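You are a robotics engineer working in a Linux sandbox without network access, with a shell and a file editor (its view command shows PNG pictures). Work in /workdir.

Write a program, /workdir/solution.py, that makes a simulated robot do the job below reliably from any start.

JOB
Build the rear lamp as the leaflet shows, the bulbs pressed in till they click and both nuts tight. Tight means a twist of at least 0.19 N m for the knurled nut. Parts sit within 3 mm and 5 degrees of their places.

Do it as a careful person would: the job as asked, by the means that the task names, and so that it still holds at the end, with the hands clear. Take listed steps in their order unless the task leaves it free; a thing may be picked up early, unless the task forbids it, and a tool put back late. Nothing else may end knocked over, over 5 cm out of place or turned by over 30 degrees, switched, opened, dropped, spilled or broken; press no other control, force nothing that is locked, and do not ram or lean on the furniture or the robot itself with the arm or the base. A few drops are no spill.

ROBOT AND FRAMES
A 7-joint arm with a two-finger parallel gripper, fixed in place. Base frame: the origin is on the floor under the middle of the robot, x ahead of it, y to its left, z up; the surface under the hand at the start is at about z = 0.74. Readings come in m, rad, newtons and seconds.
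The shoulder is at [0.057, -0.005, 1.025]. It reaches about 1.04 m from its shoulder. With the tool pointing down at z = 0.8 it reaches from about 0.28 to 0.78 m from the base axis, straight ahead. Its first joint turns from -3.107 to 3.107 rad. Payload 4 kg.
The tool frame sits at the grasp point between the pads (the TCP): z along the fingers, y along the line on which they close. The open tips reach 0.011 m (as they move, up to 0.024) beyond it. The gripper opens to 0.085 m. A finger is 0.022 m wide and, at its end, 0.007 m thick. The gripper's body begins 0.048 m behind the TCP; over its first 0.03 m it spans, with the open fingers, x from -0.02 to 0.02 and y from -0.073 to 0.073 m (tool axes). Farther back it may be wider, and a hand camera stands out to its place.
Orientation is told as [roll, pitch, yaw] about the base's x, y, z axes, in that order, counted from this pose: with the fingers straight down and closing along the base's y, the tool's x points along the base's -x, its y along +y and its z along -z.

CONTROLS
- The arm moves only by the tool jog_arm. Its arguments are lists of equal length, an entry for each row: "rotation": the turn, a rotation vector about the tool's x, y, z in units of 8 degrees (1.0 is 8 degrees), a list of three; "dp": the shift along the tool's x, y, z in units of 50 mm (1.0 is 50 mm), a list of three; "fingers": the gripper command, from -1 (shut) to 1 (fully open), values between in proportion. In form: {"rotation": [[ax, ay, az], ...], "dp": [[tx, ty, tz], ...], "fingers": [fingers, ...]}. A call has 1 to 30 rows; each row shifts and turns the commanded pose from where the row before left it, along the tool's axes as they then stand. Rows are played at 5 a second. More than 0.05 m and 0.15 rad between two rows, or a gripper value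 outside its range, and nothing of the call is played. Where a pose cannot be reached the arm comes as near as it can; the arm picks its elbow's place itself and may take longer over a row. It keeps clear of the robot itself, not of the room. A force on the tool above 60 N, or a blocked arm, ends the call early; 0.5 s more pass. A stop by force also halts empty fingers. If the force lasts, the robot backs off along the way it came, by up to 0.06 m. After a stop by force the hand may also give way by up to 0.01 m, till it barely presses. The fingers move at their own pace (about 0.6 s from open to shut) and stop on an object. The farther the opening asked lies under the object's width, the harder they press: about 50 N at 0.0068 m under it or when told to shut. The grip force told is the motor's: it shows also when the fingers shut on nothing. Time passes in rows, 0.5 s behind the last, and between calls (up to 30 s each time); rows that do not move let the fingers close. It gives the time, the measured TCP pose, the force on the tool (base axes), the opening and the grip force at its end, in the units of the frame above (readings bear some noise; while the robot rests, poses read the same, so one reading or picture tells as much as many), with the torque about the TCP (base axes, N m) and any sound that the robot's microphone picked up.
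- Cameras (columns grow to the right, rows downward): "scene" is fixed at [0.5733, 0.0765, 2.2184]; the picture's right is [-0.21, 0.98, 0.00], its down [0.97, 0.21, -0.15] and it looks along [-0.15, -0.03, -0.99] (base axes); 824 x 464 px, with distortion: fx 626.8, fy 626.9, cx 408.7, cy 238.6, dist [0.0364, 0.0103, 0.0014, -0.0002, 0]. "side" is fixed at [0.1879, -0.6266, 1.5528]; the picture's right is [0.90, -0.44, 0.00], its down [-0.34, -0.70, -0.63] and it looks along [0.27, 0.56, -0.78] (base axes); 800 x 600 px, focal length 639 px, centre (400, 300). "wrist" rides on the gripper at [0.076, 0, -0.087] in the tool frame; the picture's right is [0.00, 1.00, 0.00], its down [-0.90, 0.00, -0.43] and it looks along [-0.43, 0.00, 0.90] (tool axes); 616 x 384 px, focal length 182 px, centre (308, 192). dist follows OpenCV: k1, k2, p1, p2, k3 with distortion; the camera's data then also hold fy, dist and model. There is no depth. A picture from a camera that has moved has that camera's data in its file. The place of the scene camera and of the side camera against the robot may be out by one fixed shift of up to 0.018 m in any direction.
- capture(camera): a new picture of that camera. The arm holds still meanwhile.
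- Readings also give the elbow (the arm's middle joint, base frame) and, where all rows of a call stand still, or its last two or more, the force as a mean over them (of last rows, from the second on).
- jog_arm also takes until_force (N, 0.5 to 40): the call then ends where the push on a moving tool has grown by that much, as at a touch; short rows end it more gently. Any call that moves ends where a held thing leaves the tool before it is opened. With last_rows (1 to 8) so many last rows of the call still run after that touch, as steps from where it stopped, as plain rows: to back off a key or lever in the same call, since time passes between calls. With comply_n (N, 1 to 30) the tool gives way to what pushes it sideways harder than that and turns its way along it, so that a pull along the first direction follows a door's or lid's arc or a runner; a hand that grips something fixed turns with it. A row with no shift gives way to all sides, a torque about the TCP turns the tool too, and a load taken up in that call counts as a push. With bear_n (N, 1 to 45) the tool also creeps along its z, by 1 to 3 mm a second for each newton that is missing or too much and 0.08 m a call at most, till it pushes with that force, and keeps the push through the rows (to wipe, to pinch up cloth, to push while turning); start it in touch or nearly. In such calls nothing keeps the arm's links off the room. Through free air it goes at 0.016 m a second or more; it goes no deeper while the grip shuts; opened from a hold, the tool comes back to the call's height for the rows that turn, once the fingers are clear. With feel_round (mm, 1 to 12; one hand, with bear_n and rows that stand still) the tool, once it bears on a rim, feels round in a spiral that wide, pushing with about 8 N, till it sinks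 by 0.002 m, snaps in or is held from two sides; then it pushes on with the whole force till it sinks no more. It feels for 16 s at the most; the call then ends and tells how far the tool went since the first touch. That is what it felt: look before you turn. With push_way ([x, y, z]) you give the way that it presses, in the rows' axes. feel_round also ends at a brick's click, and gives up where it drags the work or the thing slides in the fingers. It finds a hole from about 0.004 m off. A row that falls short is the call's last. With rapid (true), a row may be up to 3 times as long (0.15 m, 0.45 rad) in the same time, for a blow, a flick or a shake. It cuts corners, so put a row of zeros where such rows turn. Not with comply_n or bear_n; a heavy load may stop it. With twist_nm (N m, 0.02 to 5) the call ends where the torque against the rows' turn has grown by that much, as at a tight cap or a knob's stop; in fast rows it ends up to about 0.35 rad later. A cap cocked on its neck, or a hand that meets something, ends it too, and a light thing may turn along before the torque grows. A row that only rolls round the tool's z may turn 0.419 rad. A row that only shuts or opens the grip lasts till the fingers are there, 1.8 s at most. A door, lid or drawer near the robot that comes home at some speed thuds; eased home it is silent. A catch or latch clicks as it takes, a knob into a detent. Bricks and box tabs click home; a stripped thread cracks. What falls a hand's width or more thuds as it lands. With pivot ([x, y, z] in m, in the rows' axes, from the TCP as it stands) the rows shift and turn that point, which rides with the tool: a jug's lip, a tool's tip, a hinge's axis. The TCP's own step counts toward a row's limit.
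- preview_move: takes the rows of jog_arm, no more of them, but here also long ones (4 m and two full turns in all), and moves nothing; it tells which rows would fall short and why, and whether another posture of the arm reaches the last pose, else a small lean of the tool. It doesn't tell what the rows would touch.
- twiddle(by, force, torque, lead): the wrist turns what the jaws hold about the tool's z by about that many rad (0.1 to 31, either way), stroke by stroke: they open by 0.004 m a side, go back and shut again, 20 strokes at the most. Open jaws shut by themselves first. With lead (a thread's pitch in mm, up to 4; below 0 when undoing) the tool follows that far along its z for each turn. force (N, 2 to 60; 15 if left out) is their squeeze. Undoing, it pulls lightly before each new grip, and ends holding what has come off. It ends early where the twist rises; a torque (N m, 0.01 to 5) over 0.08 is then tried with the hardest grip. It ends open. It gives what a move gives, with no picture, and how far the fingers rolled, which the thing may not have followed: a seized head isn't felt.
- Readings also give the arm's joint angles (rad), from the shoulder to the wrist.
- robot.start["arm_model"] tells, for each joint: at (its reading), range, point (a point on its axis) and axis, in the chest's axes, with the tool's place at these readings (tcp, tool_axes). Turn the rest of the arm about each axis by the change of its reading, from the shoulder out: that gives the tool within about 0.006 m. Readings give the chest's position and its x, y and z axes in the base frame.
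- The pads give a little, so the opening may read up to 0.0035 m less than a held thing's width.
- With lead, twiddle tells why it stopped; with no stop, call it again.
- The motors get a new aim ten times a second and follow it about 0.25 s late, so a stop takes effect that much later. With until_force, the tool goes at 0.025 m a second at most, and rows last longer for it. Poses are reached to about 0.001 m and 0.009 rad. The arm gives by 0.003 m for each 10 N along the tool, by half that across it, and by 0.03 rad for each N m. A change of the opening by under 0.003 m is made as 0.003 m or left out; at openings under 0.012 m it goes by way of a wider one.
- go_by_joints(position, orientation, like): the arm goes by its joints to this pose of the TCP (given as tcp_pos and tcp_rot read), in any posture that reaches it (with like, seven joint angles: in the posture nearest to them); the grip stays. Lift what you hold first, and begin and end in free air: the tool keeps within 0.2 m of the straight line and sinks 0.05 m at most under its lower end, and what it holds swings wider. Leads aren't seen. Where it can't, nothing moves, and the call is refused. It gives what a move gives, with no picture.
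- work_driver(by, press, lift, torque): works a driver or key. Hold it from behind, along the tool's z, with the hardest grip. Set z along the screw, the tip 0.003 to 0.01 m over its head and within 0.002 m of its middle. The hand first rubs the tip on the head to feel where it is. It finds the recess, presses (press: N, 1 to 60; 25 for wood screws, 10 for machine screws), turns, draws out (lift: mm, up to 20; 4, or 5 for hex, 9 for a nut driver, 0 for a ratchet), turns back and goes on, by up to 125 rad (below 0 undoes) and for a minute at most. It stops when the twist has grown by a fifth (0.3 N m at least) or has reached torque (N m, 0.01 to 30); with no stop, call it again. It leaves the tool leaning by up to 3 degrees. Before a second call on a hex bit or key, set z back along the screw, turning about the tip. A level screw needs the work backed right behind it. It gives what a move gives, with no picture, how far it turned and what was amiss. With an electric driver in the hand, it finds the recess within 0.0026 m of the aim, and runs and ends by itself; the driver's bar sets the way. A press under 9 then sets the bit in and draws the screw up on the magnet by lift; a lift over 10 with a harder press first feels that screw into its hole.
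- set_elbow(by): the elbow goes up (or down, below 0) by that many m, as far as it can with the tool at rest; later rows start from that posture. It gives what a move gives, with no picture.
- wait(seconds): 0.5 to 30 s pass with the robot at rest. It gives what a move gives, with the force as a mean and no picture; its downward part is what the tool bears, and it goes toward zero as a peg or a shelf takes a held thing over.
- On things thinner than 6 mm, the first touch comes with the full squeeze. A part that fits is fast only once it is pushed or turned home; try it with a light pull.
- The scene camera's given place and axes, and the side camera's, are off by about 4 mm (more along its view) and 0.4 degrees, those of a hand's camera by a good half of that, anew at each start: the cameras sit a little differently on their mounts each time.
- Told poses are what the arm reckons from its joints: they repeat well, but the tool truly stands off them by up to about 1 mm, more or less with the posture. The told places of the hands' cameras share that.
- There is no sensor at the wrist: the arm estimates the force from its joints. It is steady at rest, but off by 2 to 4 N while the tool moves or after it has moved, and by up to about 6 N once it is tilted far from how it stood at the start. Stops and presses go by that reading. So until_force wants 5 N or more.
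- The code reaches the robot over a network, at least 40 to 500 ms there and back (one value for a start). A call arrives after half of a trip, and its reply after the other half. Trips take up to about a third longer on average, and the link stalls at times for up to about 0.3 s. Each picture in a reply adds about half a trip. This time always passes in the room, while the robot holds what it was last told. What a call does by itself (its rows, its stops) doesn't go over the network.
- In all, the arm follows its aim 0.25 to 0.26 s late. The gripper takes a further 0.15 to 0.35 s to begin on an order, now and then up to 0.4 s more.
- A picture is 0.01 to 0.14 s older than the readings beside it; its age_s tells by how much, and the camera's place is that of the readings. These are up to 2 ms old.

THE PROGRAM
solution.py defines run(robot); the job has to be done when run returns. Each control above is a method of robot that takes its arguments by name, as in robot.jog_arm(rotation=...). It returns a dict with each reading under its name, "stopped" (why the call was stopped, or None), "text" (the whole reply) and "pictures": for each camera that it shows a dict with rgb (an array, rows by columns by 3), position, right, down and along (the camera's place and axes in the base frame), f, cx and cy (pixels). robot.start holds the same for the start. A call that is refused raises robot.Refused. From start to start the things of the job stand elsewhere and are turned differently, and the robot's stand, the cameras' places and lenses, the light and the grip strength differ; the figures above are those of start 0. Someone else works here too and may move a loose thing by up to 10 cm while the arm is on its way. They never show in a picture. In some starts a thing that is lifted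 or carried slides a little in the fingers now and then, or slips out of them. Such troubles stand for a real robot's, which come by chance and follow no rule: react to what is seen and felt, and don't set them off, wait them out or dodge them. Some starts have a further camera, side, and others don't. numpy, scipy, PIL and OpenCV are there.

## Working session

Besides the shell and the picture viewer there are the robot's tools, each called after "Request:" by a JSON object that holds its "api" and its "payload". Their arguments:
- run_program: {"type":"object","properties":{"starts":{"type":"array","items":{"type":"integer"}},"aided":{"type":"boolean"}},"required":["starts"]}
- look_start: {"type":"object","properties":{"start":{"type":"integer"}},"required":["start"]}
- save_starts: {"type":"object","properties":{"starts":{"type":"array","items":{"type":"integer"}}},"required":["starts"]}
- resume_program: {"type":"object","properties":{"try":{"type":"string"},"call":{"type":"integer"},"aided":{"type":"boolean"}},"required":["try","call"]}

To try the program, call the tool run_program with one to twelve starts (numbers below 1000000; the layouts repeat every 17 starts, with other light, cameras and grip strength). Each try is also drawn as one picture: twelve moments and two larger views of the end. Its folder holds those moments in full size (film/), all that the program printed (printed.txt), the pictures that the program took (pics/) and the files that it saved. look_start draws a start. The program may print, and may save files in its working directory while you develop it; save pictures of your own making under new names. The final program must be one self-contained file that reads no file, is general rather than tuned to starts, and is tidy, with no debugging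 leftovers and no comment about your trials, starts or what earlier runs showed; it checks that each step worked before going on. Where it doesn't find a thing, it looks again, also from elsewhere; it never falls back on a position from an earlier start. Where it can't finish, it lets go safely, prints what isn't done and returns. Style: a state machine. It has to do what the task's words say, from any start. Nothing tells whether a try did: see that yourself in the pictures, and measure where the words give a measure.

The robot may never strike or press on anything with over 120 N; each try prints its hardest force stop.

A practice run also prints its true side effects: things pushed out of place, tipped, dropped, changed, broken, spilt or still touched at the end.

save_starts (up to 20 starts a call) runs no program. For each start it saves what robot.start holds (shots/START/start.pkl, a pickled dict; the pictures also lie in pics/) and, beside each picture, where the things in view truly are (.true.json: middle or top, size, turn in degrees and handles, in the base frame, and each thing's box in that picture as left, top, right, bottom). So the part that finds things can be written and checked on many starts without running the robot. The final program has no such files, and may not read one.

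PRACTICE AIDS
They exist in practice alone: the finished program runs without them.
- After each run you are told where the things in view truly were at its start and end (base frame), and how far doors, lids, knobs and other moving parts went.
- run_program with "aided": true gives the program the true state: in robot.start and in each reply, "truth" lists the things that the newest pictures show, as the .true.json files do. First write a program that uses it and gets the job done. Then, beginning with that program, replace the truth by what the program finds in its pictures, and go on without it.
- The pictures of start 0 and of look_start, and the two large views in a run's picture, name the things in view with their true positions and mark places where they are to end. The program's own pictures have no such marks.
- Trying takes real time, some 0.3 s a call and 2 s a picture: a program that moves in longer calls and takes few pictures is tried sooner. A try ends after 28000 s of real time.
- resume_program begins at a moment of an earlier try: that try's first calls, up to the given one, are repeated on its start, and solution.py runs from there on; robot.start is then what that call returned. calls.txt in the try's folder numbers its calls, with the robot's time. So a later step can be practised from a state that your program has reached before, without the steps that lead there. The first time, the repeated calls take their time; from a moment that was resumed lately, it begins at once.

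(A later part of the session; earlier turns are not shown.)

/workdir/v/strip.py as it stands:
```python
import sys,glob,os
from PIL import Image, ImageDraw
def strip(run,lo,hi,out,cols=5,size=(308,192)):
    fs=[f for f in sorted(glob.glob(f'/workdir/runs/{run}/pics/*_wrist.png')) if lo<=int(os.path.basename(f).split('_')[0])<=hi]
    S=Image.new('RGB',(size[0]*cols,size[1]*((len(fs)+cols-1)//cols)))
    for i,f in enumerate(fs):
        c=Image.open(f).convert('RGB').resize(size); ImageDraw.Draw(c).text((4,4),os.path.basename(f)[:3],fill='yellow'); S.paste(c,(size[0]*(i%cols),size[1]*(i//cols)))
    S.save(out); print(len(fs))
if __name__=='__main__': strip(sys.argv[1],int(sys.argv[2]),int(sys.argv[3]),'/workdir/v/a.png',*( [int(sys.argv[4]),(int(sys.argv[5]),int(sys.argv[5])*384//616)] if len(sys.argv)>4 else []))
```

View /workdir/v/ends.png

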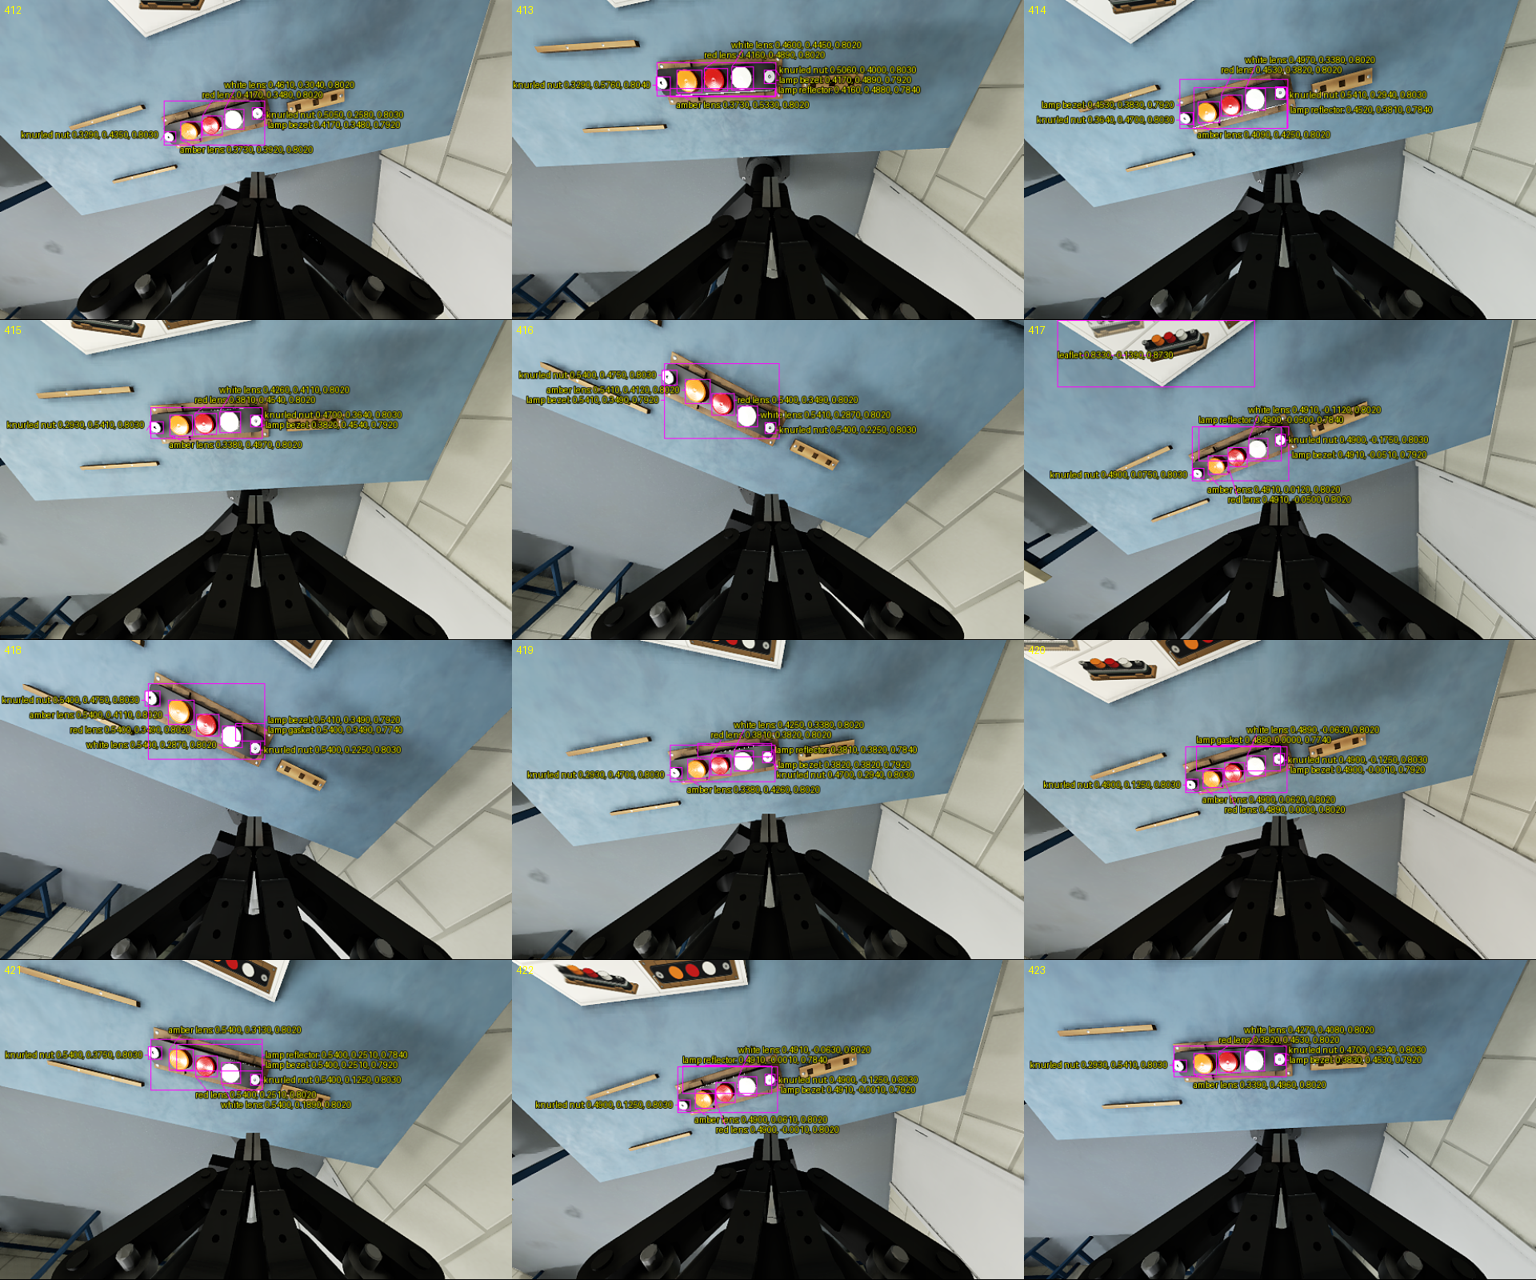

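View /workdir/v/a.png

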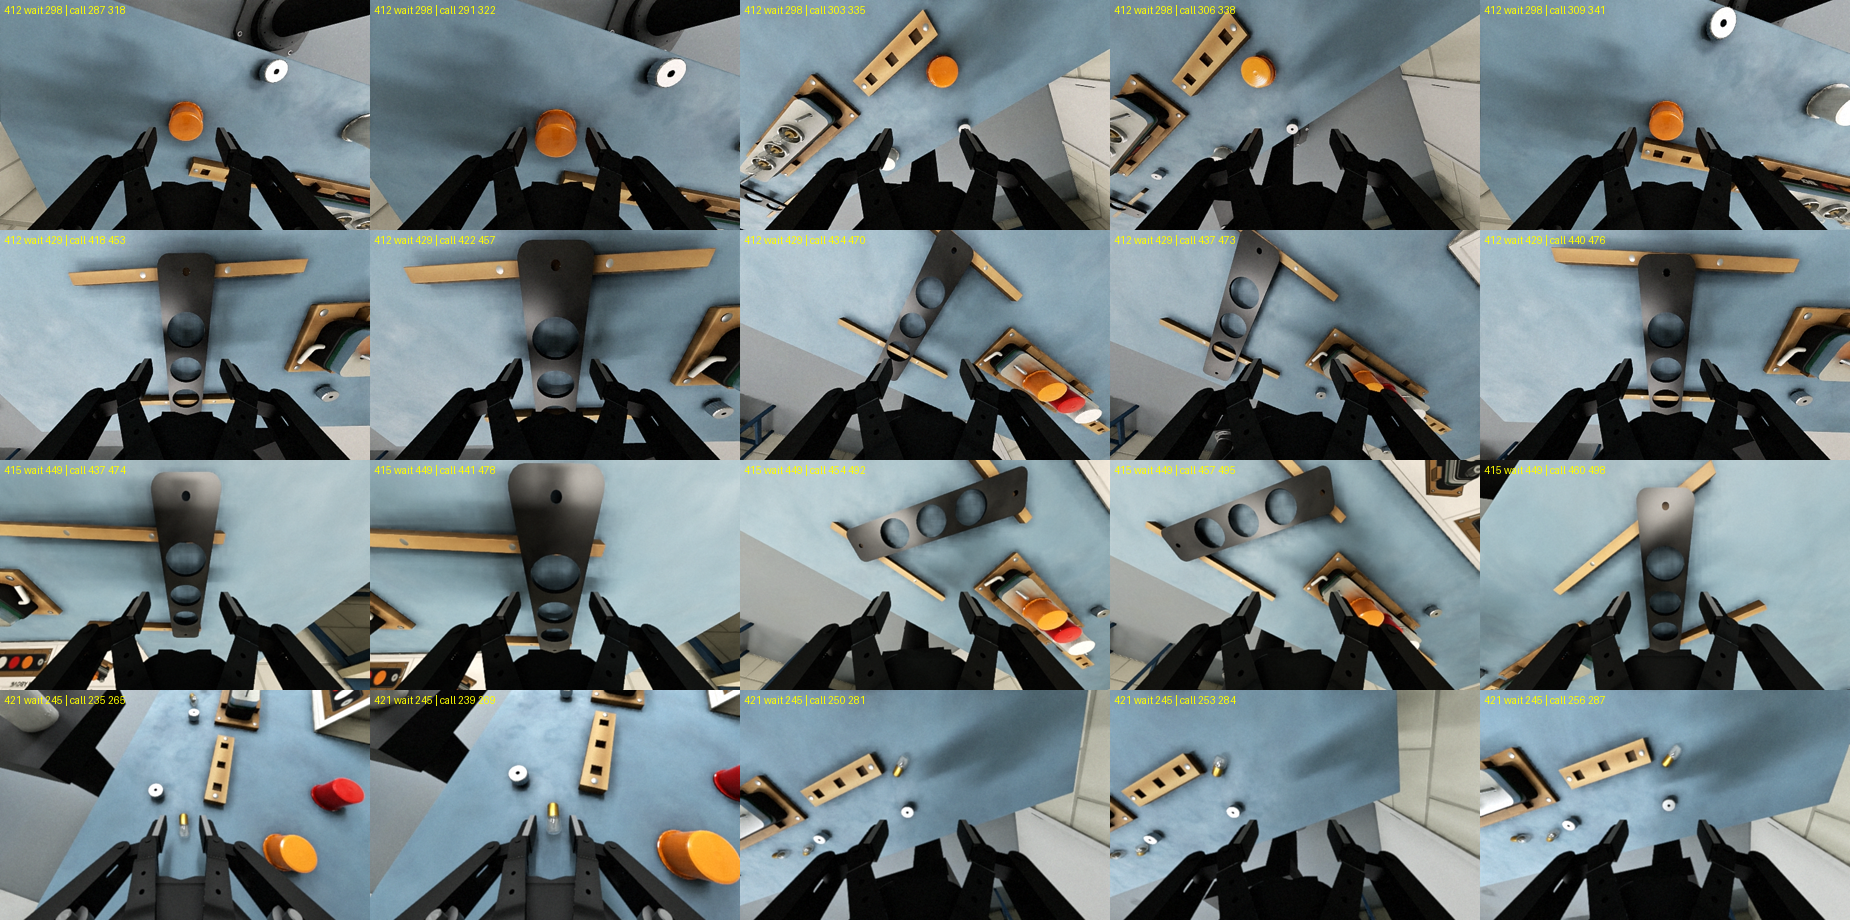

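View /workdir/v/bulbs.png

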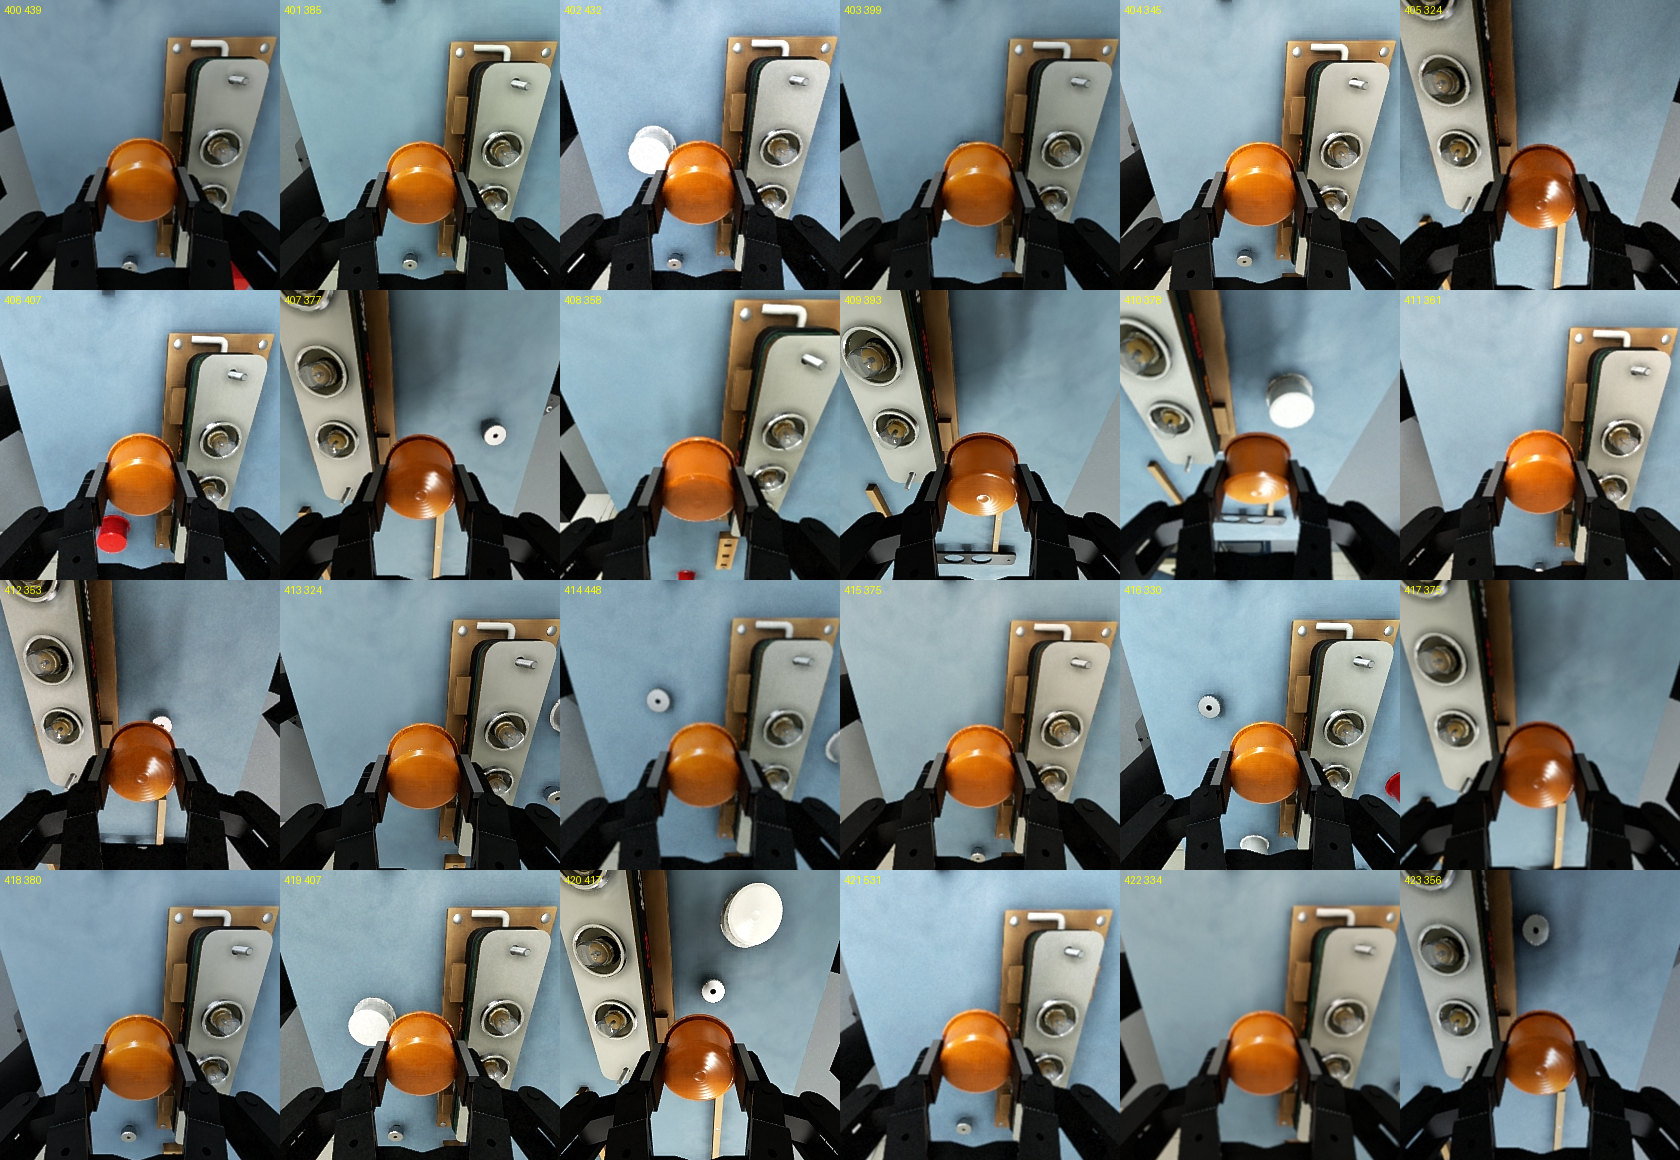

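```bash
cd /workdir && python v/strip.py 063_start417 500 720 8 230; for s in 062_start404 063_start419; do echo "== $s"; awk '{d=$2-p; p=$2; printf "%s:%.1f%s ", $1, d, ($4=="capture"?"c":"")}' runs/$s/calls.txt | tr ' ' '\n' | awk -F: '$1>=150 && $1<=380' | tr '\n' ' '; echo; done
```

```text
53
== 062_start404
150:2.1 151:4.8 152:1.1 153:0.2c 154:1.2 155:2.5 156:1.1 157:0.1c 158:1.4 159:2.7 160:1.3 161:1.2 162:1.4 163:6.3 164:3.7 165:1.1 166:1.1 167:1.1 168:1.1 169:1.0 170:1.1 171:1.1 172:1.3 173:1.5 174:0.2c 175:0.3c 176:5.3 177:1.1 178:0.2c 179:2.2 180:1.1 181:0.2c 182:0.5c 183:0.3c 184:4.0 185:0.9 186:1.1 187:0.2c 188:1.0 189:2.7 190:1.1 191:0.2c 192:1.2 193:1.1 194:1.1 195:1.3 196:2.1 197:3.5 198:2.7 199:1.3 200:1.3 201:1.7 202:4.5 203:1.0 204:0.2c 205:2.4 206:1.0 207:0.3c 208:6.4 209:1.1 210:0.2c 211:1.0 212:2.5 213:1.1 214:0.2c 215:1.2 216:1.6 217:2.0 218:7.0 219:4.7 220:1.1 221:0.2c 222:1.2 223:2.5 224:1.1 225:0.1c 226:1.4 227:2.9 228:1.2 229:1.3 230:1.3 231:6.0 232:3.5 233:1.1 234:1.0 235:1.1 236:1.1 237:1.1 238:1.1 239:1.1 240:1.1 241:1.3 242:1.5 243:0.1c 244:0.3c 245:4.3 246:1.0 247:0.2c 248:2.2 249:1.1 250:0.2c 251:6.2 252:1.1 253:0.2c 254:1.1 255:2.5 256:1.1 257:0.2c 258:1.3 259:1.0 260:1.5 261:2.1 262:6.9 263:0.9 264:1.1 265:0.2c 266:1.2 267:2.4 268:1.1 269:0.2c 270:3.0 271:1.3 272:1.2 273:1.5 274:6.1 275:3.4 276:1.1 277:1.1 278:1.1 279:1.1 280:1.0 281:1.1 282:1.1 283:1.1 284:1.1 285:1.3 286:1.3 287:1.7 288:0.1c 289:0.4c 290:4.6 291:0.9 292:1.1 293:0.2c 294:2.1 295:1.1 296:0.2c 297:6.9 298:1.1 299:0.2c 300:1.0 301:2.1 302:1.1 303:0.2c 304:1.3 305:1.1 306:1.1 307:1.0 308:1.7 309:2.1 310:6.9 311:2.1 312:1.1 313:0.2c 314:1.5 315:2.3 316:1.1 317:1.1 318:2.5 319:1.3 320:1.4 321:1.1 322:0.2c 323:1.6 324:0.2c 325:0.3c 326:4.9 327:1.1 328:0.2c 329:2.2 330:1.1 331:0.2c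 332:7.1 333:1.0 334:0.2c 335:1.1 336:2.2 337:1.1 338:0.2c 339:1.3 340:1.1 341:1.1 342:1.0 343:1.5 344:2.1 345:6.9 346:2.1 347:1.1 348:0.2c 349:1.7 350:2.2 351:2.5 352:1.3 353:1.5 354:1.1 355:0.2c 356:1.5 357:0.2c 358:0.3c 359:5.8 360:1.1 361:0.2c 362:2.2 363:1.1 364:0.2c 365:6.7 366:0.9 367:1.0 368:0.2c 369:1.1 370:2.1 371:1.1 372:0.2c 373:1.2 374:1.1 375:1.1 376:1.1 377:1.7 378:2.1 379:1.7 380:2.1 
== 063_start419
150:1.2 151:1.1 152:1.2 153:2.5 154:2.1 155:7.2 156:5.5 157:1.1 158:0.3c 159:1.2 160:2.7 161:1.2 162:0.2c 163:1.4 164:1.1 165:3.3 166:1.3 167:1.4 168:1.6 169:6.6 170:3.5 171:1.2 172:1.2 173:1.1 174:1.1 175:1.2 176:1.1 177:1.3 178:1.1 179:1.2 180:1.3 181:1.4 182:1.7 183:0.3c 184:0.3c 185:4.0 186:1.2 187:0.2c 188:2.6 189:1.2 190:0.3c 191:9.1 192:1.1 193:0.3c 194:0.4c 195:0.4c 196:6.8 197:1.2 198:0.2c 199:2.5 200:1.1 201:0.3c 202:1.9 203:1.2 204:0.3c 205:2.8 206:1.1 207:0.2c 208:0.7c 209:0.3c 210:6.1 211:1.2 212:0.2c 213:1.2 214:2.5 215:1.2 216:0.3c 217:1.3 218:1.2 219:1.1 220:1.1 221:1.6 222:2.1 223:2.2 224:2.8 225:1.2 226:1.6 227:1.7 228:3.9 229:1.2 230:0.2c 231:3.1 232:1.2 233:0.2c 234:0.7c 235:0.4c 236:6.4 237:1.2 238:0.3c 239:1.2 240:2.8 241:1.1 242:0.2c 243:1.4 244:1.2 245:1.1 246:1.2 247:1.5 248:2.2 249:3.1 250:2.9 251:1.8 252:1.5 253:1.7 254:3.6 255:1.2 256:0.2c 257:3.1 258:1.1 259:0.3c 260:2.1 261:1.2 262:0.3c 263:2.6 264:1.2 265:0.2c 266:6.2 267:1.2 268:0.2c 269:1.2 270:2.5 271:1.2 272:0.2c 273:1.4 274:1.1 275:2.2 276:2.1 277:5.1 278:1.7 279:0.2c 280:1.3 281:2.5 282:1.7 283:0.3c 284:1.4 285:1.2 286:2.8 287:1.3 288:1.4 289:1.3 290:6.7 291:3.3 292:1.1 293:1.2 294:1.2 295:1.1 296:1.2 297:1.1 298:1.1 299:1.2 300:1.4 301:1.7 302:0.3c 303:0.4c 304:3.8 305:1.1 306:0.3c 307:2.5 308:1.2 309:0.2c 310:5.7 311:1.1 312:0.3c 313:1.1 314:2.6 315:1.1 316:0.3c 317:1.4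 318:2.0 319:2.2 320:5.1 321:1.1 322:0.3c 323:1.2 324:2.7 325:1.1 326:0.3c 327:1.4 328:1.2 329:1.1 330:2.8 331:1.4 332:1.3 333:1.7 334:6.6 335:3.7 336:1.2 337:1.1 338:1.2 339:1.1 340:1.2 341:1.1 342:1.2 343:1.1 344:1.4 345:1.8 346:0.2c 347:0.4c 348:2.6 349:1.2 350:0.2c 351:2.1 352:1.2 353:0.2c 354:6.5 355:1.1 356:0.2c 357:1.2 358:2.1 359:1.2 360:0.3c 361:1.3 362:1.2 363:1.1 364:1.2 365:1.8 366:2.2 367:2.8 368:1.8 369:0.3c 370:1.4 371:2.3 372:1.2 373:1.8 374:1.1 375:2.6 376:1.4 377:1.4 378:1.1 379:0.3c 380:1.7 
```

View /workdir/v/a.png

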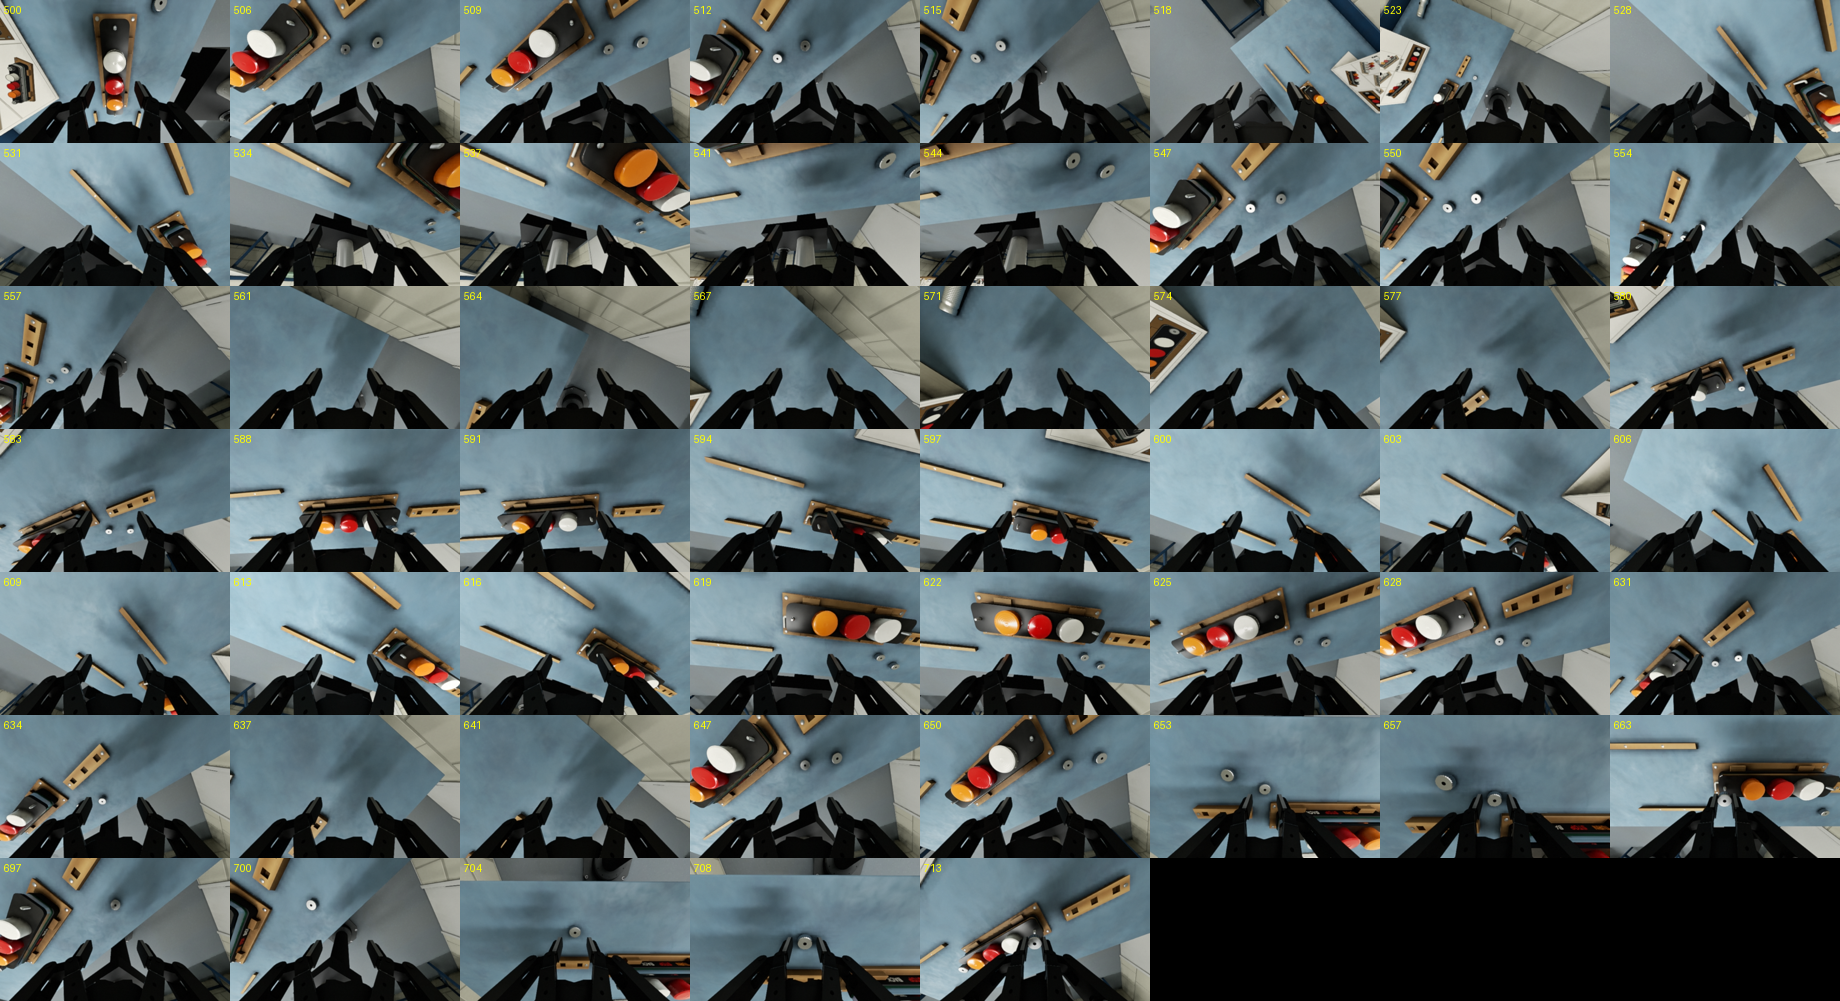

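```bash
cd /workdir && cmp solution.py v/final_062.py && printf 'def run(robot):\n    robot.capture(camera="scene")\n' > solution.py && cat solution.py
```

```text
def run(robot):
    robot.capture(camera="scene")
```

Request:
{"api": "resume_program", "payload": {"try": "062_start404", "call": 290}}

```text
start 404: the program ran to its end; ended at 526 s after 1 calls; force stops 0; side effects: none; picture: runs/064_start404/film.png
truly, at the start (base frame, m): lamp gasket middle [0.539, 0.455, 0.756], turned 1.0 degrees; lamp reflector middle [0.53, 0.57, 0.762], turned 0.0 degrees; amber lens middle [0.636, -0.171, 0.756], turned -81.0 degrees; red lens middle [0.722, -0.053, 0.756], turned -42.0 degrees; white lens middle [0.819, -0.119, 0.756], turned -148.0 degrees; lamp bezel middle [0.509, 0.681, 0.757], turned 4.0 degrees; lamp bulb middle [0.408, -0.013, 0.749], turned -129.0 degrees; lamp bulb middle [0.435, 0.239, 0.749], turned 141.0 degrees; lamp bulb middle [0.423, 0.166, 0.749], turned 8.0 degrees; knurled nut middle [0.416, -0.123, 0.748], turned -158.0 degrees; knurled nut middle [0.435, 0.096, 0.748], turned -172.0 degrees
truly, at the end (base frame, m): lamp gasket middle [0.541, 0.251, 0.774], turned -90.0 degrees; lamp reflector middle [0.541, 0.25, 0.784], turned 90.0 degrees; amber lens middle [0.636, -0.171, 0.756], turned -81.0 degrees; red lens middle [0.722, -0.053, 0.756], turned -42.0 degrees; white lens middle [0.819, -0.119, 0.756], turned -148.0 degrees; lamp bezel middle [0.509, 0.681, 0.757], turned 4.0 degrees; lamp bulb middle [0.54, 0.25, 0.791], turned 139.0 degrees; lamp bulb middle [0.54, 0.312, 0.791], turned 156.0 degrees; lamp bulb middle [0.54, 0.188, 0.791], turned 141.0 degrees; knurled nut middle [0.416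, -0.123, 0.748], turned -158.0 degrees; knurled nut middle [0.435, 0.096, 0.748], turned -172.0 degrees
```

Request:
{"api": "resume_program", "payload": {"try": "063_start419", "call": 348}}

```text
start 419: the program ran to its end; ended at 621 s after 1 calls; force stops 0; side effects: none; picture: runs/065_start419/film.png
truly, at the start (base frame, m): lamp gasket middle [0.212, 0.527, 0.756], turned 46.0 degrees; lamp reflector middle [0.148, 0.601, 0.762], turned 45.0 degrees; amber lens middle [0.477, 0.442, 0.756], turned 96.0 degrees; red lens middle [0.503, 0.057, 0.756], turned -76.0 degrees; white lens middle [0.255, 0.317, 0.756], turned -56.0 degrees; lamp bezel middle [0.047, 0.663, 0.757], turned 56.0 degrees; lamp bulb middle [0.352, 0.191, 0.749], turned -101.0 degrees; lamp bulb middle [0.551, 0.356, 0.749], turned -29.0 degrees; lamp bulb middle [0.656, 0.291, 0.749], turned -144.0 degrees; knurled nut middle [0.418, 0.172, 0.748], turned 13.0 degrees; knurled nut middle [0.609, 0.042, 0.748], turned 122.0 degrees
truly, at the end (base frame, m): lamp gasket middle [0.382, 0.381, 0.774], turned 135.0 degrees; lamp reflector middle [0.382, 0.383, 0.784], turned 135.0 degrees; amber lens middle [0.477, 0.442, 0.756], turned 96.0 degrees; red lens middle [0.503, 0.057, 0.756], turned -76.0 degrees; white lens middle [0.255, 0.317, 0.756], turned -56.0 degrees; lamp bezel middle [0.047, 0.663, 0.757], turned 56.0 degrees; lamp bulb middle [0.338, 0.426, 0.791], turned -172.0 degrees; lamp bulb middle [0.426, 0.338, 0.791], turned -77.0 degrees; lamp bulb middle [0.382, 0.382, 0.791], turned -174.0 degrees; knurled nut middle [0.418, 0.172, 0.748], turned 13.0 degrees; knurled nut middle [0.609, 0.042, 0.748], turned 122.0 degrees; leaflet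 middle [0.637, 0.612, 0.873], turned -64.0 degrees
```

```bash
cd /workdir && cp v/final_062.py solution.py && cmp solution.py runs/063_start423/solution.py && cmp solution.py runs/062_start400/solution.py && echo "final file restored" && python -m py_compile solution.py && tail -5 solution.py
```

```text
final file restored


def run(robot):
    job = Job(robot)
    job.run(job.survey)
```

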